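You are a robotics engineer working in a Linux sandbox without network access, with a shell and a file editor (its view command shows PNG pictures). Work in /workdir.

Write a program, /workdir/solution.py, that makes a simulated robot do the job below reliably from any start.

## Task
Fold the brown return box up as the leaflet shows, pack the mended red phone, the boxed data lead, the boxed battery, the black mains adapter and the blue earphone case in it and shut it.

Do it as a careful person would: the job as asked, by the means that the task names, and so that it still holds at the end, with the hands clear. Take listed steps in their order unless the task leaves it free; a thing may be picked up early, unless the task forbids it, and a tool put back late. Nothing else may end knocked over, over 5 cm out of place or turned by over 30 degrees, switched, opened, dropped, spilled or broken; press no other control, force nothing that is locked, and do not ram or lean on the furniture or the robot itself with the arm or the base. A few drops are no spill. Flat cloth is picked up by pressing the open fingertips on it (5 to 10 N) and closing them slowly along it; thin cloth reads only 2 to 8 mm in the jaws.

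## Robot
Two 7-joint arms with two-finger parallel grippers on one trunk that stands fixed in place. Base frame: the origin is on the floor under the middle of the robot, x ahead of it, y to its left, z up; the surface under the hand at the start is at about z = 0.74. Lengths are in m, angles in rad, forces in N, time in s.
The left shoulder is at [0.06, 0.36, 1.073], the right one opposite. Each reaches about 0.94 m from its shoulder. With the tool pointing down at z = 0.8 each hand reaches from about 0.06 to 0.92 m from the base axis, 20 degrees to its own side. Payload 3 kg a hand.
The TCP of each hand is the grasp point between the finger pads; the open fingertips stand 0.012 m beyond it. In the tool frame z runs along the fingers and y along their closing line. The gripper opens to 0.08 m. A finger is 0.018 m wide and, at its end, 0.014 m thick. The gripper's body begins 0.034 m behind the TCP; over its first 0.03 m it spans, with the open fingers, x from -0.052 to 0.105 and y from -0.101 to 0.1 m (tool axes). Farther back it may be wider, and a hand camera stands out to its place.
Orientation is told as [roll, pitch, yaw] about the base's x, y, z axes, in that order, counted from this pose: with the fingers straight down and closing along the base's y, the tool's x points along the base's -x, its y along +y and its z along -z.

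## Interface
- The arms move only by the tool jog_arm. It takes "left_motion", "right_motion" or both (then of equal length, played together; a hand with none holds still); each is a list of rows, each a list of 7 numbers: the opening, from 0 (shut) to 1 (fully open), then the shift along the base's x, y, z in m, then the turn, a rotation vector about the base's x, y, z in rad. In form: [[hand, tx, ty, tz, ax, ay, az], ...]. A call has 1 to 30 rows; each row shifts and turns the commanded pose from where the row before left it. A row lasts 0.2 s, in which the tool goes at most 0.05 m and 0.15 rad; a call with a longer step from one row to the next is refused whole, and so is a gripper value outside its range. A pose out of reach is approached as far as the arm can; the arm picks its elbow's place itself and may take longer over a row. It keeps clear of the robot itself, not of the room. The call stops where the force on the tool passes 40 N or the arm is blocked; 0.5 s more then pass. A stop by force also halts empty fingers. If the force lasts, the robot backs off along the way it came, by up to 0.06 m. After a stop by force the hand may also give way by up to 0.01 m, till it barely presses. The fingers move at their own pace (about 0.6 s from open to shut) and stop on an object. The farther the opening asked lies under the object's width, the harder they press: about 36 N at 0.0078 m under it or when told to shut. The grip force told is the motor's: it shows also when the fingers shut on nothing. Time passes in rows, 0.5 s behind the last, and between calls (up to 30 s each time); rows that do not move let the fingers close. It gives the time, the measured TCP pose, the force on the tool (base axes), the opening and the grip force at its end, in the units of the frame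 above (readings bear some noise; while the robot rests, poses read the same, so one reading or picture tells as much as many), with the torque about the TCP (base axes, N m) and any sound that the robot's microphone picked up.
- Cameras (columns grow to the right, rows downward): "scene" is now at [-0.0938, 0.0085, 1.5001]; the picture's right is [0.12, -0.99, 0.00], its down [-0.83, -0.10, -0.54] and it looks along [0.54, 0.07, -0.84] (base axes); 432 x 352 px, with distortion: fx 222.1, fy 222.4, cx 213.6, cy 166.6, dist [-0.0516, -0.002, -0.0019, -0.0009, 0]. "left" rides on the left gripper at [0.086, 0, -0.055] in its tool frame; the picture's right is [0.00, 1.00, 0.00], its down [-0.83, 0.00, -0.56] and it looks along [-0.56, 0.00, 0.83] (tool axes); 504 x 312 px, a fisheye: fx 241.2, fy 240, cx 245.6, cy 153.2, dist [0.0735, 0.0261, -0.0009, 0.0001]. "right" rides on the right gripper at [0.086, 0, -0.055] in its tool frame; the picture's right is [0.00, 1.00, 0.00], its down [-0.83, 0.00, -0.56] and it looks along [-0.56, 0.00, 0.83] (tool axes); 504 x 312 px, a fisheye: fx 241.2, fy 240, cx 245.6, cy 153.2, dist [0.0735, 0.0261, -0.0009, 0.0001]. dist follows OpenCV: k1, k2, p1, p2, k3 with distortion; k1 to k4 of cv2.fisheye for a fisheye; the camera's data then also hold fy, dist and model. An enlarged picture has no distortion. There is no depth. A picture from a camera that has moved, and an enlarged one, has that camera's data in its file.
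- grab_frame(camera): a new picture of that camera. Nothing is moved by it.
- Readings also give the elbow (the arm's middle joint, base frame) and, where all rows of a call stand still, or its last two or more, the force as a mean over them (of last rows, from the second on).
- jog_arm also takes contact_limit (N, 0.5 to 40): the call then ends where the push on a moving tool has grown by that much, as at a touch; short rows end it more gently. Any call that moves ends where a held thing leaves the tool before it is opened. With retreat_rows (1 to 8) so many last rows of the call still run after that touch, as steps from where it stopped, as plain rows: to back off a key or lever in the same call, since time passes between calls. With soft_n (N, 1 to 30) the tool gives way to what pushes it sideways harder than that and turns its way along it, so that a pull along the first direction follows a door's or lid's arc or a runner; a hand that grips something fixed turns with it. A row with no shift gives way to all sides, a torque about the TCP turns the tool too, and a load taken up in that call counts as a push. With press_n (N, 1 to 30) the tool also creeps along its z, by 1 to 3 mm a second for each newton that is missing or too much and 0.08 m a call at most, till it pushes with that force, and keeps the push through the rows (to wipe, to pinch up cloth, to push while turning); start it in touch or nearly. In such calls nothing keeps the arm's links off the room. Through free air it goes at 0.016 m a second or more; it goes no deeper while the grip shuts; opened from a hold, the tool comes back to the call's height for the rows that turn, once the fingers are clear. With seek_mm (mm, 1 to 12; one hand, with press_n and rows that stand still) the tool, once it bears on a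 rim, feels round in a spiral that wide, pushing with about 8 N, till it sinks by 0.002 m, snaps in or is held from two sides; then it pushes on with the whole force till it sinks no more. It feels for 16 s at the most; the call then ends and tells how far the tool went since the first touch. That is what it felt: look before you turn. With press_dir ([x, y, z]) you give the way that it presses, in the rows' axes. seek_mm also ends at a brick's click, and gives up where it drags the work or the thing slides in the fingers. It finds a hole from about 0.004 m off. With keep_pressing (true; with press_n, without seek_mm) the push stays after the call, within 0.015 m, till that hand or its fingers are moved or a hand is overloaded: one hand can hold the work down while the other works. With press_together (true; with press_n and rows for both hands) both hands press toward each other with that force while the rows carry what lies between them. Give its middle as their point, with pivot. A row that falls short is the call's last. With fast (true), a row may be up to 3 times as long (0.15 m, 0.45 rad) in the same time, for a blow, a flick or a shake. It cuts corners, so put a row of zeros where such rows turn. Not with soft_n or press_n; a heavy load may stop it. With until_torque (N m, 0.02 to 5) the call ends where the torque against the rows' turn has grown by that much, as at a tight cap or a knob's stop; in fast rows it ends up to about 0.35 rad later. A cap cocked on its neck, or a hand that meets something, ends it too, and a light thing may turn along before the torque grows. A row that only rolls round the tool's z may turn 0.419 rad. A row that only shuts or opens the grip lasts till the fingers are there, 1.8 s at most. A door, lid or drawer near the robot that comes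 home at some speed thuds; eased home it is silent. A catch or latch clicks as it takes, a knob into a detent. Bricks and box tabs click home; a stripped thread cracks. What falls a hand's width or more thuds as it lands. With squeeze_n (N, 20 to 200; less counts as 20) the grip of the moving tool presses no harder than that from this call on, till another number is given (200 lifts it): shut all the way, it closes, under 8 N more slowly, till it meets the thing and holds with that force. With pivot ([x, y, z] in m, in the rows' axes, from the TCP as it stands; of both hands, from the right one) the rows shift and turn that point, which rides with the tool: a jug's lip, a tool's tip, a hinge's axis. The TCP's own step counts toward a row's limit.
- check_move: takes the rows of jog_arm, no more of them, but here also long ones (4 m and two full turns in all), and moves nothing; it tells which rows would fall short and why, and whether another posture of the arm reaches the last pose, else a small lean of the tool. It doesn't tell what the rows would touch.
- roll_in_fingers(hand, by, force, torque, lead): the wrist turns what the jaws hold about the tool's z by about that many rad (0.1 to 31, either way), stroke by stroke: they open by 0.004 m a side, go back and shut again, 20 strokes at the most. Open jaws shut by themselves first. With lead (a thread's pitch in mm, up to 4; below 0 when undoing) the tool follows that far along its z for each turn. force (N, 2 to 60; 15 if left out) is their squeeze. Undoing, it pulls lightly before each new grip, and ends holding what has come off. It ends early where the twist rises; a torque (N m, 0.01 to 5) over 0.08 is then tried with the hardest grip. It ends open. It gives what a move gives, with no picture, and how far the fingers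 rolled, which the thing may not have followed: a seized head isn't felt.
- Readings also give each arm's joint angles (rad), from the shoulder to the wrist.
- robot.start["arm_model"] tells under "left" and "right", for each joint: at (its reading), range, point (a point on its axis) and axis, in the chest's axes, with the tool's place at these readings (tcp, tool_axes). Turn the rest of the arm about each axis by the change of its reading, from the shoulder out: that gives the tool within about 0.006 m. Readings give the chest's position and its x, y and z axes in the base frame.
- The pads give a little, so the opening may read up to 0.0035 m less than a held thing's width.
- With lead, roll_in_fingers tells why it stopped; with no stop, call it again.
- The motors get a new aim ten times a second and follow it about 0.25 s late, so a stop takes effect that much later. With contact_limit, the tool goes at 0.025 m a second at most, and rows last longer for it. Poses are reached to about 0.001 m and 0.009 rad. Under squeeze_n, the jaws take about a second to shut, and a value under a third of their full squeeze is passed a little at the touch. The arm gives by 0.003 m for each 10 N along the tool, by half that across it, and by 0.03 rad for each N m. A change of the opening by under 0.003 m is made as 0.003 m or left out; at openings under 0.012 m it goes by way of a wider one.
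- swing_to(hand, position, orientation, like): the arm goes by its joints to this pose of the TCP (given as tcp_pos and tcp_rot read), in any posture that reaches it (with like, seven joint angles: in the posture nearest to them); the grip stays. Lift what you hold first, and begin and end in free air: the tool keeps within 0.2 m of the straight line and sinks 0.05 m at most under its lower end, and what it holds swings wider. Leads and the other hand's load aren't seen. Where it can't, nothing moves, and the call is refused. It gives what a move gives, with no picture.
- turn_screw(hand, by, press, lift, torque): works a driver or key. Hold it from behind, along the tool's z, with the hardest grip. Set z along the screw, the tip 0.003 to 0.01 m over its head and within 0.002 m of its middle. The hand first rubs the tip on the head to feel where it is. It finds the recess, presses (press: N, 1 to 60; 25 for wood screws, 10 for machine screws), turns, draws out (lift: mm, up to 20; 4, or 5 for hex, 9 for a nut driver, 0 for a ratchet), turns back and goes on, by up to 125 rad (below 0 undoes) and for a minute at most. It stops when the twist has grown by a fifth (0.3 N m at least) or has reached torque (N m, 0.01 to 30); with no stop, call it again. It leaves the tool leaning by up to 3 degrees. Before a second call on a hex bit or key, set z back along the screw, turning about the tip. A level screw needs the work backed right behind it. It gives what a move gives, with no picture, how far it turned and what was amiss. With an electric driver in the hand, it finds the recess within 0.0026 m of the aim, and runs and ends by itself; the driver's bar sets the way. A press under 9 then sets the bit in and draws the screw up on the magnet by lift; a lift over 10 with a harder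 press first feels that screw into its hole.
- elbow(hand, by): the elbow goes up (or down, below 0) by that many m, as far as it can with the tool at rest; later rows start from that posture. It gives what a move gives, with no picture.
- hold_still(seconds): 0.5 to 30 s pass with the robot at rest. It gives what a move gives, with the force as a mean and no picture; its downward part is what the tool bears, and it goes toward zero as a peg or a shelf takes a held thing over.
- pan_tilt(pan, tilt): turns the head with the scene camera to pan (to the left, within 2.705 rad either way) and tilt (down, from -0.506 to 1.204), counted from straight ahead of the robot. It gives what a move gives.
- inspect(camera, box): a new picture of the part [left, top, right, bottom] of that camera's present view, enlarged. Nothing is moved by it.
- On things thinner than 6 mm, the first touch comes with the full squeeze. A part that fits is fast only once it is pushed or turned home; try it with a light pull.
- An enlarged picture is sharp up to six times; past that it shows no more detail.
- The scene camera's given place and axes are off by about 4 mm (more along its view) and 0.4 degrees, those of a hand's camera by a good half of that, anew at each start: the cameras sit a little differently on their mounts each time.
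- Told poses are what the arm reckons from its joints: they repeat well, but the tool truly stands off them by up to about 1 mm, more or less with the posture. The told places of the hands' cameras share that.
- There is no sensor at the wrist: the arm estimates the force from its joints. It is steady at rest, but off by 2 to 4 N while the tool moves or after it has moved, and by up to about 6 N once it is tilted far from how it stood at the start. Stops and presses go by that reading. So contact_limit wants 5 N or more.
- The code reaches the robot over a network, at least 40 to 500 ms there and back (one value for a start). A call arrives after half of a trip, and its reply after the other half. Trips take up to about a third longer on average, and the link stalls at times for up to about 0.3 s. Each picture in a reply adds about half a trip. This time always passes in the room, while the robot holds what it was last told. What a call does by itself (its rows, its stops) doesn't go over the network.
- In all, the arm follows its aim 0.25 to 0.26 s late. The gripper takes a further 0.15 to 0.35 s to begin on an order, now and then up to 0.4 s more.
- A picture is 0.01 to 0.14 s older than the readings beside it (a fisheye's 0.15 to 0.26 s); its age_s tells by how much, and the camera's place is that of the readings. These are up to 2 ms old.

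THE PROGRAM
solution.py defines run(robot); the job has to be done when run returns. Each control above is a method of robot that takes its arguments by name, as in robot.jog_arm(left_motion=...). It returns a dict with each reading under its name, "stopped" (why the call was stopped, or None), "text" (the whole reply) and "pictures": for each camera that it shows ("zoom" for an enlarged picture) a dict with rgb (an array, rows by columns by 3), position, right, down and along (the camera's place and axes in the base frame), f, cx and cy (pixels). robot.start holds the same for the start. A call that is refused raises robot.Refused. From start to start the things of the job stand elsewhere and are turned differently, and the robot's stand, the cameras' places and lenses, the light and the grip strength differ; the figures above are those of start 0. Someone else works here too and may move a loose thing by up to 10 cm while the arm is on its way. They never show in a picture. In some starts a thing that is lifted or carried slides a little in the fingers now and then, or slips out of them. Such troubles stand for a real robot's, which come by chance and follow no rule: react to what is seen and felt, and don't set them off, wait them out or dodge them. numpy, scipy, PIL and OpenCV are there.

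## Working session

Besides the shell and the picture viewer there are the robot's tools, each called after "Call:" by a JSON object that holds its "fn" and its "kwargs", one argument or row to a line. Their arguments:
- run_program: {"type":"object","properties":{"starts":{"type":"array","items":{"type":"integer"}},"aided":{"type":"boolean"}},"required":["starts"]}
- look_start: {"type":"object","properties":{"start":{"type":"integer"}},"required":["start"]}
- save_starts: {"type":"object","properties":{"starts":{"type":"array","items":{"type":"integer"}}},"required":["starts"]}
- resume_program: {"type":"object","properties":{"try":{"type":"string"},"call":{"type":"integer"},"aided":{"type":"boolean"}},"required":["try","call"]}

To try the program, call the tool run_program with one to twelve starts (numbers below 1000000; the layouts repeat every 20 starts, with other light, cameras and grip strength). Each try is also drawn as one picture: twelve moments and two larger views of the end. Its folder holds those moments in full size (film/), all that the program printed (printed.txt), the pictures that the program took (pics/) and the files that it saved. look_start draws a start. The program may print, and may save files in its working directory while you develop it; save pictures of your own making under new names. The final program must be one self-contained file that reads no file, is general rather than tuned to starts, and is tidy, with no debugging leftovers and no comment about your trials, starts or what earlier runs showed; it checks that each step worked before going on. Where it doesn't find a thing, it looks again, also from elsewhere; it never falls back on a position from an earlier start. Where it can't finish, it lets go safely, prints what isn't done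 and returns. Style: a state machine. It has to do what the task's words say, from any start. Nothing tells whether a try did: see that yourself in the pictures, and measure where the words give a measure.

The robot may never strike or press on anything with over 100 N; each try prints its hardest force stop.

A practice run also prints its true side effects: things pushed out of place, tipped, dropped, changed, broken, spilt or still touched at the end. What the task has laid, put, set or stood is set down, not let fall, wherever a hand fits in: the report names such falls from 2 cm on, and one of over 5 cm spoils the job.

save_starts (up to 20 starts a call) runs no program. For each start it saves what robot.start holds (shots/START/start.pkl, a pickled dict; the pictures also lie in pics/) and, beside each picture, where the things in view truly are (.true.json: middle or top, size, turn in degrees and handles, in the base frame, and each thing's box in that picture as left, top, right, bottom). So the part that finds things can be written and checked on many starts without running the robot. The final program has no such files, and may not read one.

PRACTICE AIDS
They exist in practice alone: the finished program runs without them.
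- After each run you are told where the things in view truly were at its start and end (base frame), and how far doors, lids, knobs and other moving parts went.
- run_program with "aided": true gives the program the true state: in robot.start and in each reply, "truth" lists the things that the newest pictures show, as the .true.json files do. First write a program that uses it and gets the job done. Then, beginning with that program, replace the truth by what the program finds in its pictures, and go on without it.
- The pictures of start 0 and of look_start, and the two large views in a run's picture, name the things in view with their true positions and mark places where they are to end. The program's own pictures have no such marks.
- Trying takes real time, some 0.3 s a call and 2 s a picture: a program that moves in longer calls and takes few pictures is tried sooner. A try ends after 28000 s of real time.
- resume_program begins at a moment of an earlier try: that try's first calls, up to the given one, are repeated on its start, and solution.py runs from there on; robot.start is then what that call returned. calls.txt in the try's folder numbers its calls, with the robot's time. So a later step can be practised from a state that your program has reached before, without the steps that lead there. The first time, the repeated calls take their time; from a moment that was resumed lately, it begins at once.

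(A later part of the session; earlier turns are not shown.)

```bash
cd /workdir; cat src/c_vision.py src/d_bench.py
```

```text
# ---------------------------------------------------------------- seeing

MOUNT_SPREAD = {"scene": [4, 4, 6, 0.4, 0.4, 0.4], "left": [2, 2, 3, 0.25, 0.25, 0.25],
                "right": [2, 2, 3, 0.25, 0.25, 0.25]}
CARD_WARMTH = 0.175    # by how much (red - blue) / (red + green + blue) of card exceeds that of grey


class View:
    """A picture with its camera; `mount` is the camera's error: a shift and a turn in its own axes."""

    def __init__(self, camera, picture, mount):
        self.camera, self.picture = camera, picture
        self.rgb = picture["rgb"].astype(np.float32)
        self.light = self.rgb.sum(2) + 3
        self.warmth = (self.rgb[..., 0] - self.rgb[..., 2]) / self.light
        self.set_mount(mount)

    def set_mount(self, mount):
        axes = np.array([self.picture[key] for key in ("right", "down", "along")], float).T
        self.eye = np.array(self.picture["position"]) * 1000 - UP * TABLE_Z + axes @ mount[:3]
        self.axes = axes @ cv2.Rodrigues(np.radians(mount[3:]))[0]

    def project(self, points):
        lens = self.picture
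        x, y, z = np.moveaxis((points - self.eye) @ self.axes, -1, 0)
        if lens.get("model") == "fisheye":
            radius = np.maximum(np.hypot(x, y), 1e-9)
            angle = np.minimum(np.arctan2(radius, z), 1.5)
            scale = angle * np.polyval([*lens["dist"][::-1], 1], angle ** 2) / radius
            a, b = x * scale, y * scale
        else:
            a, b = x / z, y / z
            if lens.get("dist") is not None:
                k1, k2, p1, p2, k3 = lens["dist"]
                r2 = a * a + b * b
                gain = np.polyval([k3, k2, k1, 1], r2)
                a, b = (a * gain + 2 * p1 * a * b + p2 * (r2 + 2 * a * a),
                        b * gain + 2 * p2 * a * b + p1 * (r2 + 2 * b * b))
        return np.stack([lens["f"] * a + lens["cx"], lens.get("fy", lens["f"]) * b + lens["cy"]], -1)

    def shows(self, pixels, margin=0):
        return ((pixels >= margin) & (pixels <= np.array(self.light.shape[::-1]) - 1 - margin)).all(-1)

    def plan(self, image, around, half, pitch, height=0):
        """The image as a top view round a place: the rows count along x, the columns along y."""
        ticks = np.arange(-(half // pitch), half // pitch + 1) * pitch
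        x, y = np.meshgrid(around.x + ticks, around.y + ticks, indexing="ij")
        return sample(image, self.project(np.stack([x, y, np.full(x.shape, height)], -1)))

    def silhouette(self, box):
        mask = np.zeros(self.light.shape, np.uint8)
        for name, (rot, shift) in box.faces(self.eye).items():
            fill(mask, self.project(PANELS[name].points @ rot.T + shift))
        return cv2.morphologyEx(mask, cv2.MORPH_CLOSE, np.ones((3, 3), np.uint8))

    def grey_level(self, box):
        """The warmth that grey has in this picture, told from the card."""
        inside = self.warmth[self.silhouette(box) > 0]
        return np.percentile(inside, 60) - CARD_WARMTH if inside.size else 0.0

    def cardness(self, box):
        """+1 where the picture has the card's colour, -1 where it hasn't."""
        return np.clip((self.warmth - self.grey_level(box) - 0.1) / 0.04, -1, 1)


def sample(image, pixels):
    pixels = np.asarray(pixels, np.float32)
    grid = pixels if pixels.ndim == 3 else pixels[None]
    values = cv2.remap(image, grid[..., 0], grid[..., 1], cv2.INTER_LINEAR)
    return values if pixels.ndim == 3 else values[0]


def fill(mask, pixels, value=1):
    cv2.fillPoly(mask, [np.round(np.clip(pixels, -4000, 4000) * 16).astype(np.int32)], value, shift=4)


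def best_match(plans, around, pitch, yaws, stencils, reach):
    """The frame within `reach` of `around` at which stencils(yaw), one for each plan, fit best, and its score."""
    middle = len(plans[0]) // 2
    span = min(middle, int(reach // pitch))
    window = slice(middle - span, middle + span + 1)
    best = None, -np.inf
    for yaw in yaws:
        scores = sum(cv2.filter2D(plan, -1, stencil, borderType=cv2.BORDER_CONSTANT)[window, window]
                     for plan, stencil in zip(plans, stencils(yaw)))
        if scores.max() > best[1]:
            row, column = np.unravel_index(scores.argmax(), scores.shape)
            best = Frame(around.x + (row - span) * pitch, around.y + (column - span) * pitch, yaw), scores.max()
    return best


def mean_stencil(mask):
    return (mask / mask.sum()).astype(np.float32)


def band_round(mask, cells):
    return cv2.dilate(mask, cv2.getStructuringElement(cv2.MORPH_ELLIPSE, (2 * cells + 1, 2 * cells + 1))) - mask


def ramp(values, low, high):
    return np.clip((values - low) / (high - low), 0, 1).astype(np.float32)


def search_box(view, box, reach, yaws, pitch=5):
    """A rough place of the box within `reach` of the given one."""
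    cells = 430 // pitch
    plan = view.plan(ramp(view.warmth, -0.02, 0.16), box, reach + 400, pitch)

    def stencils(yaw):
        mask = np.zeros((2 * cells + 1, 2 * cells + 1), np.uint8)
        for name, (rot, shift) in box.moved(box.x, box.y, yaw).placements().items():
            rays = PANELS[name].corners @ rot.T + shift - view.eye
            on_table = view.eye - rays * view.eye[2] / rays[:, 2:]
            fill(mask, (on_table - box.origin)[:, 1::-1] / pitch + cells)
        return [mean_stencil(mask) - mean_stencil(band_round(mask, 4))]

    place, _ = best_match([plan], box, pitch, yaws, stencils, reach)
    return box.moved(place.x, place.y, place.yaw)


class Outline:
    """The points of the box's silhouette in a view, and where the picture shows them."""

    def __init__(self, view, box, reach):
        self.view = view
        mask = view.silhouette(box).astype(np.float32)
        self.points, normals = {}, []
        for name, (rot, shift) in box.faces(view.eye).items():
            panel = PANELS[name]
            points = panel.points @ rot.T + shift
            pixels = view.project(points)
            along = view.project(points + np.cross(UP, panel.normals) @ rot.T) - pixels
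            normal = along[:, ::-1] * (1, -1) / np.linalg.norm(along, axis=1)[:, None]
            normal *= np.sign(((view.project(points + panel.normals @ rot.T) - pixels) * normal).sum(1))[:, None]
            keep = view.shows(pixels, reach + 2) & (sample(mask, pixels - 3 * normal) > 0.9)
            for distance in (2.5, 5):
                keep &= sample(mask, pixels + distance * normal) < 0.1
            self.points[name] = panel.points[keep]
            normals.append(normal[keep])
        self.normals = np.concatenate(normals)
        self.seen = self.pixels(box)
        self.found = np.zeros(len(self.seen), bool)
        if len(self.seen):
            self._find_edges(box, reach)

    def _find_edges(self, box, reach):
        view = self.view
        offsets = np.arange(-reach - 2, reach + 2.1, 0.5)
        across = self.seen[:, None] + offsets[:, None] * self.normals[:, None]
        tint = (view.warmth - view.grey_level(box)) * view.light
        profile = cv2.GaussianBlur(sample(tint, across), (7, 1), 1.2)
        fall = profile[:, :-4] - profile[:, 4:]
        peak = (fall * (1 - 0.3 * np.abs(offsets[2:-2]) / reach))[:, 2:-2].argmax(1) + 2
        rows, near = np.arange(len(fall))[:, None], peak[:, None] + np.arange(-2, 3)
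        weights = np.maximum(fall[rows, near] - 0.5 * fall[rows, peak[:, None]], 1e-6)
        self.seen = self.seen + self.normals * ((weights * offsets[near + 2]).sum(1) / weights.sum(1))[:, None]
        card = view.cardness(box)
        self.found = sample(card, self.seen - 3 * self.normals) - sample(card, self.seen + 3 * self.normals) > 0.8

    def pixels(self, box):
        return self.view.project(np.concatenate([self.points[name] @ rot.T + shift
                                                 for name, (rot, shift) in box.faces(self.view.eye).items()]))

    def errors(self, box):
        return ((self.pixels(box) - self.seen) * self.normals).sum(1)[self.found]


def fit_box(views, box, loose=(), mounts=None, reaches=(10, 5, 3)):
    """Fit the box's place, the `loose` creases and, if given, the cameras' mounts to the silhouettes.

    Returns the box and the share of its silhouettes that the pictures bear out.
    """
    cameras = list(mounts or ())
    start = np.r_[box.x, box.y, box.yaw, [box.angles[name] for name in loose], np.zeros(6 * len(cameras))]
    spread = np.concatenate([[50, 50, 20], [3] * len(loose), *(MOUNT_SPREAD[camera] for camera in cameras)])

    def apply(values):
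        for camera, mount in zip(cameras, values[3 + len(loose):].reshape(-1, 6)):
            mounts[camera] = mount
            for view in views:
                if view.camera == camera:
                    view.set_mount(mount)
        return box.moved(*values[:3]).folded(dict(zip(loose, values[3:])))

    def residuals(values):
        trial = apply(values)
        errors = np.concatenate([outline.errors(trial) for outline in outlines])
        return np.r_[0.5 * np.sign(errors) * np.sqrt(np.log1p(errors ** 2)), (values - start) / spread]

    values = start
    for reach in reaches:
        outlines = [Outline(view, apply(values), reach) for view in views]
        values = least_squares(residuals, values, x_scale=spread, max_nfev=12).x
    box = apply(values)
    borne_out = sum((np.abs(outline.errors(box)) < 1.5).sum() for outline in outlines)
    return box, borne_out / max(1, sum(len(outline.found) for outline in outlines))


def cut_edges(view, box):
    """The pixels of those cut edges of the card that face the camera and aren't hidden."""
    placed = box.placements()
    points = np.concatenate([PANELS[name].points[PANELS[name].cut] @ rot.T + shift
                             for name, (rot, shift) in placed.items()])
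    normals = np.concatenate([PANELS[name].normals[PANELS[name].cut] @ rot.T for name, (rot, _) in placed.items()])
    rays = view.eye - points
    rays /= np.linalg.norm(rays, axis=1)[:, None]
    clear = (rays * normals).sum(1) > 0.25
    for name, (rot, shift) in placed.items():
        origins, ways = (points - shift) @ rot, rays @ rot
        distance = (CARD / 2 - origins[:, 2]) / (ways[:, 2] + 1e-9)
        clear &= (distance < 4) | ~PANELS[name].covers(origins + distance[:, None] * ways)
    return view.project(points[clear])


def measure_crease(view, box, name, table_edge):
    """The angle of one crease that explains the card's area and its corrugated cut edges best."""
    card = view.cardness(box)
    ripple = np.sqrt(np.maximum(cv2.cornerMinEigenVal(np.log(view.light + 30), 3), 0))
    ripple = cv2.GaussianBlur(ripple * (cv2.dilate(card, np.ones((5, 5))) > 0), (0, 0), 0.7)
    ripple = np.minimum(ripple / (np.median(sample(ripple, cut_edges(view, box))) + 0.01), 1.5)
    below_table = [(table_edge + x, box.y + y, 0) for x, y in ((10, -300), (10, 450), (-200, 450), (-200, -300))]
    fill(card, view.project(np.array(below_table)), 0)      # what shows there may be brown as well

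    def score(angle):
        trial = box.folded({name: angle})
        return card[view.silhouette(trial) > 0].sum() + 30 * (sample(ripple, cut_edges(view, trial)) - 0.45).sum()

    return float(max(range(-10, 125, 2), key=score))


def measure_box(view, box, creases, table_edge):
    """As fit_box, but the given creases may be at any angle."""
    box, _ = fit_box([view], box)
    for name in creases:
        box = box.folded({name: measure_crease(view, box, name, table_edge)})
    return fit_box([view], box, box.loose_creases(), reaches=(5, 3))


def has_moved(box, before, after):
    """Whether card has appeared just outside the box's silhouette; arms that hide a part of it don't matter."""
    was_card = cv2.dilate(before.cardness(box), np.ones((5, 5), np.uint8)) > -0.5
    is_card = after.warmth - before.grey_level(box) > 0.13
    fresh = cv2.erode((is_card & ~was_card).astype(np.uint8), np.ones((2, 2), np.uint8))
    return (fresh & band_round(before.silhouette(box), 10)).sum() > 100


# ---------------------------------------------------------------- the bench and the goods

LEAFLET_WIDTH = 420
TRAY_LENGTH, TRAY_WIDTH, TRAY_FLOOR, TRAY_RIM = 340, 140, 4.0, 9.0


class Good:
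    """One of the things to pack: its size, the coloured patches of its top and its place in the box."""

    def __init__(self, size, patches, berth, is_round=False):
        self.length, self.width, self.height = size
        self.patches, self.berth, self.is_round = patches, berth, is_round

    def outline(self):
        return [(u * self.length / 2, v * self.width / 2, 0) for u in (-1, 1) for v in (-1, 1)]


GOODS = {
    "red phone": Good((102, 43, 16), [("red", (-51, 8, -21.5, 21.5))], (-44, -34)),
    "data lead": Good((72, 42, 17), [("blue", (-36, 36, 8, 21)), ("white", (-36, 36, -21, 8))], (54, -34)),
    "battery": Good((66, 46, 16), [("yellow", (-33, 33, -23, 9)), ("black", (-33, 33, 9, 23))], (-64, 38)),
    "mains adapter": Good((44, 36, 20), [("black", (-22, 22, -18, 18))], (11, 38)),
    "earphone case": Good((48, 48, 18), [("blue", (-24, 24, -24, 24))], (75, 40), is_round=True),
}


def rectangle(cells, pitch, yaw, u0, u1, v0, v1, is_round=False, shift=(0, 0)):
    """A mask of a rectangle, or of the circle in it, turned by yaw round the mask's middle."""
    mask = np.zeros((2 * cells + 1, 2 * cells + 1), np.uint8)
    corners = [(u0, v0, 0), (u1, v0, 0), (u1, v1, 0), (u0, v1, 0)]
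    if is_round:
        corners = [(u1 * cos(angle), v1 * sin(angle), 0) for angle in range(0, 360, 15)]
    fill(mask, Frame(*shift, yaw).point(corners)[:, 1::-1] / pitch + cells)
    return mask


def greenness(view):
    return ramp((view.rgb[..., 1] - view.rgb[..., 0]) / view.light, 0.05, 0.12)


def find_leaflet(view, around, pitch=3):
    """The x of the nearest corner of the leaflet's foot, or None."""
    plan = view.plan(view.rgb.min(2), around, 450, pitch)
    plan = cv2.morphologyEx(ramp(plan / np.percentile(plan, 98), 0.45, 0.85), cv2.MORPH_CLOSE, np.ones((1, 130 // pitch)))
    half, cells = LEAFLET_WIDTH / 2, 260 // pitch
    parts = [(0.5, (2, 14, -half, half)), (0.9, (14, 110, -half, half)),
             (-0.5, (-14, -2, -half, half)), (-0.5, (-70, -14, -half, half)),
             (-0.2, (2, 40, half + 20, half + 40)), (-0.2, (2, 40, -half - 40, -half - 20))]

    def stencils(yaw):
        return [sum(weight * mean_stencil(rectangle(cells, pitch, yaw, *span)) for weight, span in parts)]

    foot, score = best_match([plan], around, pitch, np.arange(-30, 31, 1.5), stencils, 280)
    return foot.x - half * abs(sin(foot.yaw)) if score > 0.5 else None


def find_table_edge(view, around, pitch=4):
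    """The x at which the green table top begins."""
    share = view.plan(greenness(view), around, 480, pitch).mean(1)
    return around.x - 480 + pitch * np.argmax(share > 0.3 * share.max())


def find_tray(view, around, pitch=2):
    """The tray's frame, found by the lines of its rim, or None."""
    shade = cv2.GaussianBlur(view.plan(np.log(view.light), around, 300, pitch, TRAY_RIM / 2), (0, 0), 0.8)
    plans = [ramp(np.abs(cv2.Sobel(shade, cv2.CV_32F, *order)), 0, 0.6) for order in ((1, 0), (0, 1))]
    plans.append(view.plan(greenness(view), around, 300, pitch))
    a, b = TRAY_LENGTH / 2, TRAY_WIDTH / 2

    def stencils(yaw):
        def part(*span):
            return mean_stencil(rectangle(200 // pitch, pitch, yaw, *span))
        return [part(-a, a, b - 3, b + 1) + part(-a, a, -b - 1, -b + 3),
                (part(a - 3, a + 1, -b, b) + part(-a - 1, -a + 3, -b, b)) / 2, -3 * part(-a, a, -b, b)]

    tray, score = best_match(plans, around, pitch, range(-20, 21, 2), stencils, 80)
    return tray if score > 1 else None


def colour_plans(view, around, half, pitch, height):
    """Top views that tell, from 0 to 1, how far each place has each colour."""
    usable = np.ones(view.light.shape, np.float32)
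    if view.camera != "scene":
        usable[int(0.68 * len(usable)):] = 0      # the fingers are there
    usable = view.plan(usable, around, half, pitch, height) > 0.99
    rgb = view.plan(view.rgb, around, half, pitch, height)
    red, green, blue = np.moveaxis(rgb, -1, 0)
    light = rgb.sum(2) + 15
    value = rgb.max(2)
    value[~usable] = np.median(value[usable]) if usable.any() else 0
    shade = value / (cv2.medianBlur(value.astype(np.uint8), 2 * int(60 / pitch) + 1) + 1.0)
    plain = ramp(np.ptp(rgb, axis=2) / light, 0.16, 0.09)
    plans = {"red": ramp((red - green) / light, 0.16, 0.3) * ramp((green - blue) / light, 0.12, 0.05),
             "yellow": ramp((green - blue) / light, 0.16, 0.26) * ramp((red - green) / light, 0.25, 0.18),
             "blue": ramp((blue - red) / light, 0.15, 0.3) * ramp((blue - green) / light, 0, 0.04),
             "white": ramp(shade, 1.1, 1.45) * plain,
             "black": ramp(shade, 0.75, 0.5) * plain}
    plans["bold"] = np.maximum.reduce([plans["red"], plans["yellow"], plans["blue"]])
    return {name: plan * usable for name, plan in plans.items()}


def find_good(view, good, around, reach):
    """The frame of a good within `reach` of a place, with u along its length, or None."""
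    colours = [colour for colour, _ in good.patches]
    whole = (-good.length / 2, good.length / 2, -good.width / 2, good.width / 2, good.is_round)
    yaws = [0] if good.is_round else range(0, 360, 10)
    for pitch in (3, 1):
        cells = int((good.length / 2 + 40) / pitch)
        foot = (view.eye[:2] - around.origin[:2]) * good.height / view.eye[2]

        def stencils(yaw):
            outline = np.maximum.reduce([rectangle(cells, pitch, yaw, *whole, shift=foot * k) for k in (0, 0.5, 1)])
            band = mean_stencil(band_round(outline, 7 // pitch))
            patches = [mean_stencil(rectangle(cells, pitch, yaw, *span, good.is_round)) for _, span in good.patches]
            return [(patch - band) / len(patches) for patch in patches] + [-band]

        plans = colour_plans(view, around, reach + cells * pitch, pitch, TRAY_FLOOR + good.height)
        around, score = best_match([plans[colour] for colour in colours + ["bold"]], around, pitch, yaws, stencils, reach)
        yaws, reach = [0] if good.is_round else around.yaw + np.arange(-8, 9), 14
    return around if score > 0.45 else None
```

```bash
cd /workdir; cat src/e_eyes.py src/f_folds.py
```

```text
class Eyes:
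    """Takes the pictures and keeps the cameras' calibration."""

    def __init__(self, robot, arms):
        self.robot, self.arms = robot, arms
        self.mounts = {camera: np.zeros(6) for camera in MOUNT_SPREAD}
        self.overview = None

    def grab(self, camera):
        self.arms.wait()
        return View(camera, self.robot.grab_frame(camera=camera)["pictures"][camera], self.mounts[camera])

    def turn_head(self, pan, tilt=1.0):
        self.robot.pan_tilt(pan=pan, tilt=tilt)
        self.overview = None

    def window(self, points, margin=12):
        """The part of the scene picture that holds the points."""
        self.overview = self.overview or self.grab("scene")
        size = np.array(self.overview.light.shape[::-1])
        pixels = self.overview.project(points)
        low, high = pixels.min(0) - margin, pixels.max(0) + margin
        span = size * min(1, ((high - low) / size).max())
        corner = np.clip((low + high - span) / 2, 0, size - span)
        return [int(value) for value in (*corner, *(corner + span))]

    def zoom(self, window):
        return View("scene", self.robot.inspect(camera="scene", box=window)["pictures"]["zoom"], self.mounts["scene"])

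    def zoom_round(self, place, half):
        return self.zoom(self.window(place.point([(u, v, 0) for u in (-half, half) for v in (-half, half)]), 0))

    def from_above(self, hand, point, azimuth, height=260):
        """A picture from a hand that hovers over the point."""
        hover = vec(*point[:2], height) + 20 * vec(cos(azimuth), sin(azimuth), 0)
        self.arms.travel(height, **{hand: BASE.at(hover, BASE.tool(azimuth, 14), 80)})
        return self.grab(hand)


# ---------------------------------------------------------------- folding

class Crease:
    """A level crease of the box, as met by the shut fingers that bend its panel."""

    def __init__(self, name, along):
        panel = PANELS[name]
        self.outward = np.cross(UP, panel.axis)
        self.hinge = panel.hinge + np.abs(panel.axis) * along

    def way(self, angle):
        return cos(angle) * self.outward + sin(angle) * UP

    def behind(self, angle, radius):
        """The TCP's place when the fingertip touches the panel's outer face."""
        return self.hinge + radius * self.way(angle) + CARD / 2 * self.way(angle - 90) + FINGER * self.outward + TIP * UP


class Folder:
    """The strokes that fold the box, each made with the box at its present place."""

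    def __init__(self, arms, box):
        self.arms, self.box = arms, box

    def trace(self, hand, points, step):
        self.arms.go(hand, *map(self.box.at, points), step=step)

    def here(self, hand):
        return self.box.local(self.arms.aim[hand][0])

    def hold_down(self, hand, force=25):
        """Press the card onto the table below the hand."""
        arms = self.arms
        u, v, _ = self.here(hand)
        touch = CARD + arms.clearance(hand)
        self.trace(hand, [(u, v, touch + 5)], 15)
        rest = arms.force(hand)
        self.trace(hand, [(u, v, touch - 4)], 1.3)
        for _ in range(2):
            excess = arms.force(hand) - rest - force * UP
            arms.go(hand, BASE.at(arms.aim[hand][0] + excess / (5, 5, 3.6)), step=3)
        require((arms.force(hand) - rest)[2] > force / 2, "the card isn't held down")

    def pry(self, hand, crease, length, top, push=7, start=0):
        """Skim the table up to a panel's cut edge, press on it and carry it up to the angle `top`."""
        arms, outward = self.arms, crease.outward
        table = arms.clearance(hand)
        edge = vec(*crease.behind(start, length)[:2], table)
        self.trace(hand, [edge + 7 * outward + 4 * UP], 15)
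        self.trace(hand, [edge + 7 * outward - 4 * UP], 1.2)
        reached = arms.pos(hand)[2]
        edge[2] = skim = min(reached + 0.7, table + 1.8) if reached > table - 1.5 else table + 1.2
        self.trace(hand, [edge + 7 * outward + 0.5 * UP], 4)
        for distance in (5, 3):
            edge[2] -= 0.8 * (arms.pos(hand)[2] - skim)
            self.trace(hand, [edge + distance * outward], 2)
        rest = arms.force(hand)

        def pushing():
            return (arms.force(hand) - rest) @ self.box.axes @ outward

        for depth in np.arange(0, 13, 1.5):
            edge[2] -= 0.6 * (arms.pos(hand)[2] - skim)
            self.trace(hand, [edge - depth * outward], 2)
            if pushing() > push - 1:
                break
        else:
            raise Setback("the card's edge wasn't felt")
        centre = self.here(hand) - length * crease.way(start)
        for shares in ((0.04, 0.09), (0.16, 0.22), (0.31, 0.4), (0.51, 0.62), (0.76, 0.89, 1)):
            length -= np.clip((push + 1 - pushing()) / 5, -0.5, 1.5)
            self.trace(hand, [centre + length * crease.way(start + share * (top - start)) for share in shares], 8)

    def drop_edge(self, hand, crease, length, angle):
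        """Let go of a pried edge, clear of the arc on which it springs back."""
        here = self.here(hand)
        self.trace(hand, [here + 7 * crease.way(angle), here + (8 + length * (1 - cos(angle))) * crease.outward], 40)

    def overbend(self, hand, crease, length, radius, top, stands):
        """Sweep in behind a raised panel and bend it to the angle `top`, from which it springs back."""
        entry = crease.behind(0, length) + 4 * crease.outward + (26 if stands else 6) * UP
        path = [entry + 2 * crease.outward + 24 * UP, entry]
        path += [crease.behind(angle, length) - (length - radius + 6 * cos(angle)) * UP
                 for angle in range(50 if stands else 25, 91, 8)]
        path += [crease.behind(angle, radius) for angle in np.arange(100, top - 4, 10)]
        self.trace(hand, path, 15)
        self.trace(hand, [crease.behind(top, radius)], 5)
        clear = crease.behind(min(75, top - 45), length)
        self.trace(hand, [crease.behind(angle, radius) for angle in np.arange(top - 10, 89, -15)] + [clear, clear + 40 * UP], 15)

    def ear_point(self, side, end, inward, outward, z):
        """A point told from the foot of an ear's crease."""
        return SIGN[side] * (SIDE_U - inward), SIGN[end] * (EAR_V + outward), z

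    def turn_ear(self, hand, side, end, pinch):
        """Push an ear round with one finger, then with the other, and pinch it against its side wall."""
        arms, box = self.arms, self.box

        def points(*places):
            return [self.ear_point(side, end, *place) for place in places]

        finger = 38
        self.trace(hand, points((-42 + finger, 50, 38)), 20)
        self.trace(hand, points((-22 + finger, 51, 37), (-5 + finger, 51, 37)), 8)
        rest = arms.force(hand)
        for angles in ((5, 12), (20, 30), (40, 50, 60, 75, 90, 105)):
            self.trace(hand, points(*((51 * sin(a) + finger, 51 * cos(a), min(47, 37 + a / 5)) for a in angles)), 8)
            require(np.linalg.norm(arms.force(hand) - rest) < 12, "the ear is caught")
        self.trace(hand, points((49 + finger, 20, 48), (42 + finger, 55, 48)), 20)
        arms.go(hand, box.at(*points((34 - finger, 55, 46)), box.tool(90 * SIGN[end])), step=20)
        self.trace(hand, points(*((49 * sin(a) - finger, 49 * cos(a), 45) for a in (55, 75, 90, 105, 122))), 10)
        arms.jaws(hand, pinch, squeeze=20, pos=box.point(*points((2, -25, 44))))
        arms.jaws(hand, 64)
        self.trace(hand, points((6, 0, 48), (6, 22, 50), (6, 22, 110)), 15)

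    def roll_over(self, hand, u):
        """Carry the inner wall's edge up and over, till the front wall stands and the finger lies on the inner wall."""
        def waypoint(wall, bend, gap):
            def way(angle):
                return vec(-cos(angle), sin(angle))
            slope = wall + bend
            edge = 61.2 * way(wall) + 6.8 * way(wall + max(bend / 2, bend - 14)) + 63.5 * way(slope) + CARD / 2 * way(slope - 90)
            v, z = edge - 13 * way(max(90, slope))
            return self.box.at((u, v - WALL_V - FINGER - gap / 2, max(z + CARD / 2, 2) + TIP), gap=gap)

        for stage in (((14, 20, 0), (16, 32, 0), (17, 45, 0), (19, 60, 0), (22, 70, 0), (28, 74, 0)),
                      ((32, 74, 14), (36, 74, 18), (41, 74, 22), (46, 74, 26), (52, 72, 30), (58, 70, 34), (64, 68, 38), (70, 66, 42)),
                      ((75, 64, 46), (80, 62, 46), (88, 62, 46)), ((89, 72, 46), (89, 82, 46))):
            self.arms.go(hand, *(waypoint(*pose) for pose in stage), step=8)

    def set_upright(self, hand, side):
        """Push a side wall upright with the gripper's body, which drives its front ear under the wall's top."""
        sign, roll = SIGN[side], 8

        def place(angle, above=0):
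            inward, z = 40 * sin(angle) - 59.5 * cos(angle), CARD / 2 + 59.5 * sin(angle) + 40 * cos(angle)
            return vec(sign * (SIDE_U - inward), 90, z + above) - spin("y", sign * roll) @ (sign * 78, 0, BODY_FOOT)

        self.arms.go(hand, self.box.at(place(75, 20), self.box.tool(90, 0, sign * roll)), self.box.at(place(75, 3)), step=20)
        for angle in (82, 88, 92):
            self.trace(hand, [place(angle)], 4)
        self.trace(hand, [place(85, 3), place(80, 20)], 10)

    def pinch_wall(self, hand, u):
        """Slide the jaws down over the front wall and shut them, which folds the inner wall down."""
        for gap, z in ((46, 58), (43, 47), (36, 38), (30, 30), (36, 22), (26, 22), (0, 22)):
            with suppress(Slip):
                self.arms.go(hand, self.box.at((u, -93.5 + max(gap, 20) / 2, z + TIP), gap=gap), step=4, squeeze=200)
        self.arms.wait()

    def press_tabs_home(self, hand, u):
        """Rock the shut jaws: one way they work the inner wall upright, the other way they draw its tabs down."""
        arms, box = self.arms, self.box

        def rock(roll):
            place = vec(u, -93.5, 22) + spin("x", roll) @ (0, arms.width(hand) / 2, TIP)
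            with suppress(Slip):
                arms.go(hand, box.at(place, box.tool(180, 10, -roll)), turn=1.7)

        for _ in range(3):
            for roll in (3, 6, 9, 12, 15):
                if roll <= 9 or arms.width(hand) > 13:
                    rock(roll)
            for roll in (0, -4, -7.5):
                rock(roll)
            if arms.clicks >= 2:
                break
        arms.jaws(hand, 40)
```

```bash
cd /workdir; cat src/g_job.py src/h_run.py
```

```text
# ---------------------------------------------------------------- the job

SPRING_BACK = 0.553     # a crease rests further in by this share of any further bending
ATTEMPTS = 4


class Job:
    """What is known of the bench, and the states of the job."""

    def __init__(self, robot):
        self.arms = Arms(robot)
        self.eyes = Eyes(robot, self.arms)
        self.box = self.tray = self.leaflet = self.table_edge = self.last_look = self.load = None
        self.bends = {}

    # ---- looking

    def headroom(self):
        return 290 if self.box is None else max(140, self.box.corners()[:, 2].max() + 60)

    def survey(self):
        """Find the blank, the tray, the leaflet and the table's edge, and calibrate the cameras on the blank."""
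        arms, eyes = self.arms, self.eyes
        arms.park(height=290)
        bench = eyes.zoom_round(Frame(560, 100), 380)
        box = search_box(bench, Box(520, 180, 0), 250, range(-60, 61, 3))
        views = [eyes.zoom(eyes.window(box.corners()))]
        box, share = fit_box(views, box)
        require(share > 0.5, "the blank isn't in sight")
        for hand, v in (("left", 100), ("right", -100)):
            views += [eyes.from_above(hand, box.point((0, v, 0)), azimuth) for azimuth in (180, 0)]
            arms.park(hand, height=260)
        box, share = fit_box(views, box, mounts=eyes.mounts, reaches=(10, 5, 3, 3))
        require(share > 0.8, "the pictures of the blank disagree")
        bench.set_mount(eyes.mounts["scene"])
        goods = [find_good(bench, good, Frame(box.x, box.y - 330), 280) for good in GOODS.values()]
        goods = [good.origin for good in goods if good]
        require(goods, "the goods aren't in sight")
        self.tray = find_tray(bench, Frame(*np.mean(goods, 0)[:2]))
        self.leaflet = find_leaflet(bench, Frame(box.x + 200, box.y))
        self.table_edge = find_table_edge(bench, Frame(box.x, 0))
        require(self.tray and self.leaflet, "the tray or the leaflet isn't in sight")
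        self.box = box
        self.look()

    def look(self, *creases, expect=({},)):
        """Take the hands away, find the box anew in one of the expected shapes and measure the given creases."""
        self.arms.park(height=self.headroom())
        shapes = [self.box.folded(angles) for angles in expect]
        for reach in (0, 150, 300):
            if reach:
                box = search_box(self.eyes.zoom_round(self.box, reach + 250), shapes[0], reach, self.box.yaw + np.arange(-45, 46, 3))
                shapes = [shape.moved(box.x, box.y, box.yaw) for shape in shapes]
            window = self.eyes.window(np.concatenate([shape.corners() for shape in shapes]))
            view = self.eyes.zoom(window)
            box, share = max((measure_box(view, shape, creases, self.table_edge) for shape in shapes), key=lambda fit: fit[1])
            if share > 0.65:
                self.box, self.last_look = box, (window, view)
                return
        raise Setback("the box isn't to be found")

    def reach(self, **goals):
        """Bring the hands over their places of work, and make sure that the box hasn't moved meanwhile."""
        self.arms.travel(self.headroom(), **goals)
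        window, before = self.last_look
        require(not has_moved(self.box, before, self.eyes.zoom(window)), "the box has been moved")
        return Folder(self.arms, self.box)

    # ---- sliding the box

    def station(self, back_from_leaflet, from_tray):
        """A place for the box with room for the hands between it and the leaflet."""
        x = min(max(515, self.table_edge + 120), self.leaflet - back_from_leaflet)
        tray_end = self.tray.point([(u, TRAY_WIDTH / 2, 0) for u in (-TRAY_LENGTH / 2, TRAY_LENGTH / 2)])[:, 1].max()
        return Frame(x, tray_end + from_tray)

    def slide_to(self, goal):
        """Take the box by a wall that stands and slide it to the goal."""
        arms, box = self.arms, self.box
        if np.linalg.norm(goal.origin - box.origin) < 8 and abs(box.yaw) < 3:
            return
        grip, azimuth, gap = ((0, -88, 50), 180, 40) if box.angles["inner wall"] > 60 else ((-112, 0, 50), -90, 64)
        self.reach(right=box.at(grip + 70 * UP, box.tool(azimuth), gap))
        arms.go("right", box.at(grip), step=25)
        require(1.5 < arms.jaws("right", 0, squeeze=20) < 13, "the wall isn't in the jaws")
        path = []
        for share in (0.25, 0.5, 0.75, 1):
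            x, y, _ = box.origin + share * (goal.origin - box.origin)
            self.box = box.moved(x, y + 0.4 * abs(box.yaw) * sin(180 * share), box.yaw * (1 - share))
            path.append(self.box.at(grip, self.box.tool(azimuth)))
        arms.go("right", *path, step=12, turn=1.7)
        arms.jaws("right", gap)
        self.look()
        require(np.linalg.norm(goal.origin - self.box.origin) < 12 and abs(self.box.yaw) < 4, "the box didn't slide along")

    # ---- folding

    def next_bend(self, name, usual, rest):
        """How far to bend a crease so that it comes to rest as wanted, judged by the last bend."""
        if name in self.bends and self.box.angles[name] > rest - 25:
            usual = self.bends[name] + (rest - self.box.angles[name]) / SPRING_BACK
        self.bends[name] = min(usual, 176)
        return self.bends[name]

    def raise_panel(self, name, hand, rot, holder, alongs, length, radius, bend, rest, expect=None):
        """Pry a flat panel off the table and bend it past its place, while the other hand holds the card down."""
        angle = self.box.angles[name]
        if angle > rest - 8:
            return
        other, = set(HANDS) - {hand}
        pry_at, bend_at = (Crease(name, along) for along in alongs)
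        above = (bend_at if angle > 10 else pry_at).behind(0, length + 7)
        folder = self.reach(**{hand: self.box.at((*above[:2], 100), rot, 0), other: holder})
        folder.hold_down(other)
        if angle <= 10:
            folder.pry(hand, pry_at, length, 45)
            folder.drop_edge(hand, pry_at, length, 45)
        folder.overbend(hand, bend_at, length, radius, self.next_bend(name, bend, rest), angle > 45)
        self.look(name, expect=[{name: rest, **(expect or {})}])
        require(self.box.angles[name] > rest - 8, f"the {name} doesn't stand")

    def raise_side(self, side):
        if side == "far":
            self.slide_to(self.station(285, 240))
        box, sag = self.box, {f"{side} front ear": -10, f"{side} back ear": -10}
        if side == "near":
            holder = box.at((40, 75, 100), box.tool(180, 20, 8), 0)
            self.raise_panel("near side", "right", box.tool(-90, -10), holder, (-20, -70), WALL, 48, 156, 76, sag)
        else:
            holder = box.at((-50, -75, 110), box.tool(0), 0)
            self.raise_panel("far side", "left", box.tool(90), holder, (20, 75), WALL, 48, 156, 76, sag)

    def fold_ear(self, side, end):
        name = f"{side} {end} ear"
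        if self.box.angles[name] > 78:
            return
        self.slide_to(self.station(285, 240) if side == "far" else self.station(160, 275))
        box, s, e = self.box, SIGN[side], SIGN[end]
        hand, other = HANDS[::e]
        folder = self.reach(**{hand: box.at((s * (SIDE_U + 4), e * (EAR_V + 50), 110), box.tool(90 * e, 0, 4 * s * e), 64),
                               other: box.at((10, -120 * e, 110), box.tool(90 - 90 * e, 15, 5 - 5 * e), 0)})
        folder.hold_down(other)
        folder.turn_ear(hand, side, end, 7 if name in self.bends else 8.8)
        self.bends[name] = 170
        self.look(name, expect=[{name: 87}])
        require(self.box.angles[name] > 78, f"the {name} isn't turned in")

    def latch_front(self):
        """Raise the front wall, roll it over the ears and press its tabs into the base."""
        self.slide_to(self.station(160, 275))
        arms, box, u, length = self.arms, self.box, 62, 131.5
        crease, holder = Crease("front wall", u), box.at((-20, 78, 110), box.tool(180, 0, 12), 0)
        folder = self.reach(left=holder, right=box.at((u, -243, 80), box.tool(180, 10), 0))
        folder.hold_down("left")
        if box.angles["front wall"] < 4:
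            folder.pry("right", crease, length, 41, push=6)
            folder.drop_edge("right", crease, length, 41)
        folder.pry("right", crease, length, 18, push=5, start=6)
        folder.roll_over("right", u)
        arms.go("left", box.at((-10, 78, 30)), box.at((-10, 100, 80)), box.at((0, 100, 80), box.tool(90)))
        for side in ("near", "far"):
            folder.set_upright("left", side)
        arms.go("left", box.at((0, 110, 150), box.tool(90)), box.at((-10, 100, 150), holder[1]))
        folder.pinch_wall("right", u)
        arms.go("left", holder)
        folder.hold_down("left", 15)
        folder.press_tabs_home("right", u)
        require(arms.clicks >= 2, "the tabs didn't click home")
        self.look(expect=[LATCHED])

    def crease_wing(self, side):
        self.slide_to(self.station(270 if side == "far" else 175, 115))
        box = self.box
        if side == "near":
            holder = box.at((28, 312, 100), box.tool(180, 20, 8), 0)
            self.raise_panel("near wing", "right", box.tool(-90, -10), holder, (235, 218), WING, 43, 168, 87)
        else:
            holder = box.at((-70, 200, 110), box.tool(0, 20), 0)
            self.raise_panel("far wing", "left", box.tool(90), holder, (275, 285), WING, 43, 168, 87)

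    def crease_flap(self):
        self.slide_to(self.station(175, 115))
        holder = self.box.at((0, 176, 110), self.box.tool(-90, -12), 40)
        self.raise_panel("flap", "left", self.box.tool(180), holder, (35, 35), FLAP + 1, 43, 124, 58)

    def raise_back(self):
        """Swing the lid up by its flap till the back wall stands, and ease it back to rest."""
        self.slide_to(self.station(175, 115))
        arms, box = self.arms, self.box

        def on_flap(back, lid, flap, out=40, gap=None):
            place = vec(20, WALL_V, CARD / 2)
            for length, slope in zip((WALL, FLAP_V - LID_V, out), np.cumsum([back, lid, flap])):
                place += length * vec(0, cos(slope), sin(slope))
            return box.at(place, box.tool(180, 0, 90 - back - lid - flap), gap)

        self.reach(left=on_flap(0, 0, 70, 110, 40), right=box.at((-40, -88, 130), box.tool(180, -25), 40))
        arms.go("right", box.at((-50, -88, 80)), box.at((-40, -88, 54)), step=25)
        require(7 < arms.jaws("right", 0, squeeze=40) < 14, "the front wall isn't in the jaws")
        arms.go("left", on_flap(0, 0, 70), step=20)
        require(1.5 < arms.jaws("left", 0, squeeze=40) < 6, "the flap isn't in the jaws")
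        swing = ((4, 4, 69), (10, 9, 66), (22, 16, 58), (35, 21, 48), (50, 25, 36), (65, 26, 25), (78, 25, 16),
                 (88, 23, 10), (78, 23, 16), (65, 20, 25), (55, 16, 33), (45, 12, 40))
        arms.go("left", *(on_flap(*angles) for angles in swing), step=12)
        arms.jaws("left", 80)
        arms.go("left", on_flap(*swing[-1], 120))
        arms.jaws("right", 40)
        self.box = box.folded({"back wall": 23, "lid": 8, "flap": 40})
        self.look("back wall")
        require(self.box.angles["back wall"] > 12, "the back wall hasn't come up")

    # ---- packing

    def locate(self, name):
        """Find a good on the tray, else in the box or round about; tells its frame."""
        eyes, good, box, tray = self.eyes, GOODS[name], self.box, self.tray
        self.arms.park("right", height=self.headroom())
        searches = [(False, tray, 170), (True, box, 120), (False, tray, 270), (True, tray, 200), (False, box, 250)]
        for from_above, around, reach in searches:
            view = eyes.from_above("right", around.origin, 270) if from_above else eyes.zoom_round(around, reach + 40)
            place = find_good(view, good, around, reach)
            if place:
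                return place
            self.arms.park("right", height=self.headroom())
        raise Setback(f"the {name} isn't to be found")

    def is_packed(self, good, place):
        """Whether the good lies in the box and leaves room for the wings and the flap."""
        u, v, _ = self.box.local(place.point(good.outline())).T
        return np.abs(u).max() < 106 and -79 < v.min() and v.max() < 90

    def grip_on(self, good, place):
        """The frame in which the jaws take a good across its width."""
        return Frame(place.x, place.y, self.tray.yaw - 90 if good.is_round else 270 + wrap(2 * (place.yaw - 270)) / 2)

    def pick(self, name, place):
        """Take a good as deep as the tray allows; where a finger lands on the rim, the good is first drawn inwards."""
        arms, good = self.arms, GOODS[name]
        for _ in range(3):
            grip = self.grip_on(good, place)
            arms.travel(130, right=grip.at((0, 0, 110), grip.tool(0), good.width + 16))
            place = find_good(self.eyes.grab("right"), good, grip, 110)
            require(place, f"the {name} isn't under the hand")
            if np.linalg.norm(place.origin - grip.origin) < 15:
                break
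        grip, top = self.grip_on(good, place), TRAY_FLOOR + good.height
        arms.go("right", grip.at((0, 0, top + TIP + 4), grip.tool(0)), step=25)
        for _ in range(4):
            blocked = arms.lower("right", TRAY_FLOOR + TIP - 0.5)
            height = arms.pos("right")[2]
            require(top + TIP - height > 7, f"a finger has landed beside the {name}")
            arms.go("right", grip.at((0, 0, height + blocked)))
            require(abs(arms.jaws("right", 0, squeeze=20) - good.width) < 5, f"the {name} isn't in the jaws")
            self.load = good
            if height < TRAY_RIM + TIP - 2.5:
                break
            grip = Frame(*grip.point((0, 12 * np.sign(grip.local(self.tray.origin)[1]), 0))[:2], grip.yaw)
            arms.go("right", grip.at((0, 0, height + 1)), step=4)
            arms.jaws("right", good.width + 9)
        require(arms.width("right") < good.width + 5, f"the {name} can't be taken deep enough")
        arms.go("right", grip.at((0, 0, height + 10)), step=5)

    def put_down(self, height):
        """Lower what the right hand holds to that height, or till it rests on something, and let go of it."""
        self.arms.lower("right", height)
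        self.arms.jaws("right", self.load.width + 8)
        self.load = None

    def pack(self, name):
        arms, box, good = self.arms, self.box, GOODS[name]
        place = self.locate(name)
        if self.is_packed(good, place):
            return
        self.pick(name, place)
        u, v = good.berth
        azimuth = 0 if u < 0 else 180
        arms.go("right", BASE.at((*arms.aim["right"][0][:2], 95)),
                box.at((u, v, 95), box.tool(azimuth, 0, 9 * np.sign(u * -v))), box.at((u, v, 38)), step=30)
        self.put_down(22)
        arms.go("right", box.at((u, v, 120), box.tool(azimuth)), step=20)
        place = find_good(self.eyes.grab("right"), good, Frame(*box.point((u, v, 0))[:2]), 40)
        require(place and self.is_packed(good, place), f"the {name} isn't in its place in the box")

    # ---- shutting

    def shut_lid(self):
        """Bring the lid over with the left gripper's body, tuck the flap in with the right fingers and press the lid home."""
        self.look()
        arms, box = self.arms, self.box

        def finger(v, z, u=0, gap=None):
            return box.at((u, v - 13.4, z + 7.3), box.tool(-90, -25), gap)

        def body(v, z):
            flare = 14 + 12.4 * min(1, (111.5 - z) / 40)
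            return box.at((-35, v + BODY_END, z - BODY_FOOT), box.tool(180), 80 if v > 52 else min(80, 2 * (v + 5 - flare)))

        rot, shift = box.moved(0, 0, 0).placements()["flap"]
        _, v, z = rot @ PANELS["flap"].hinge + shift - PANELS["back wall"].hinge
        radius, drop = np.hypot(v, z), np.clip(z - 49, 5, 69)
        arc = [(WALL_V + radius * cos(a), max(51, radius * sin(a) - drop)) for a in np.linspace(np.degrees(np.arctan2(z, v)), 60, 5)]
        self.reach(left=body(arc[0][0] + 45, 290), right=finger(-112, 123, -35, 80))
        arms.go("right", finger(-102, 42, -35))
        arms.go("right", finger(-94.5, 42, -35), step=4)
        arms.swing("left", body(arc[0][0] + 45, 150), [-1.0, 0.5, 0.7, 2.55, -1.0, 0.4, 0.6])
        arms.go("left", body(arc[0][0] + 25, 51))
        over = arc + [(150, 118), (120, 108), (108, 106), (93, 106), (80, 104), (70, 101), (61, 94)]
        arms.go("left", *(body(*place) for place in over), step=12)
        arms.go("right", finger(-130, 50, -35), finger(-165, 120, gap=0), finger(-135, 165))
        arms.go("left", body(55, 89), body(50, 83), body(50, 80), step=3)
        arms.go("right", finger(-125, 175), finger(-92, 170))
        tuck = ((-92, 150), (-92, 135), (-90, 122), (-85, 112), (-78, 104), (-72, 98))
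        arms.go("right", *(finger(*place) for place in tuck), step=6)
        arms.move(left=[body(49, 76), body(48, 73), body(48, 70)],
                  right=[finger(-72, 89), finger(-74, 82), finger(-77, 76)], step=2)
        arms.go("right", finger(-92, 78), finger(-95, 112), finger(-52, 112), step=10)
        arms.go("right", finger(-52, 72), step=4)
        arms.go("left", box.at((-35, 175, 45)), box.at((-35, 190, 140)), step=10)
        arms.go("right", finger(-52, 100), step=10)
        self.look("lid", "back wall", expect=[SHUT, AJAR])
        require(self.box.angles["back wall"] + self.box.angles["lid"] > 174, "the lid isn't down")

    # ---- after a setback

    def let_go(self):
        """Free both hands and lift them off the work."""
        arms = self.arms
        arms.resync(*HANDS)
        if self.load and abs(arms.width("right") - self.load.width) < 5:
            self.put_down(TIP + 2)
        self.load = None
        for hand in HANDS:
            if arms.pos(hand)[2] < 200:
                if arms.width(hand) > 1:
                    arms.jaws(hand, min(80, arms.width(hand) + 20))
                arms.go(hand, BASE.at(arms.pos(hand) + 70 * UP), step=15)

    def recover(self):
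        self.let_go()
        if self.box:
            self.look()


STATES = [("find the things", Job.survey),
          *((f"raise the {side} side", Job.raise_side, side) for side in ("near", "far")),
          *((f"turn in the {side} {end} ear", Job.fold_ear, side, end) for side in ("far", "near") for end in ("back", "front")),
          ("roll the front wall over", Job.latch_front),
          *((f"crease the {side} wing", Job.crease_wing, side) for side in ("far", "near")),
          ("crease the flap", Job.crease_flap),
          ("raise the back wall", Job.raise_back),
          *((f"pack the {name}", Job.pack, name) for name in GOODS),
          ("shut the lid", Job.shut_lid)]


def run(robot):
    job = Job(robot)
    state, setbacks = 0, 0
    while state < len(STATES) and setbacks < ATTEMPTS:
        name, action, *arguments = STATES[state]
        try:
            if setbacks:
                job.recover()
            action(job, *arguments)
            state, setbacks = state + 1, 0
        except (Setback, robot.Refused) as setback:
            print(f"{name}: {setback}")
            setbacks += 1
    if state < len(STATES):
        with suppress(Setback, robot.Refused):
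            job.let_go()
        print("Not done:", ", ".join(name for name, *_ in STATES[state:]))
```

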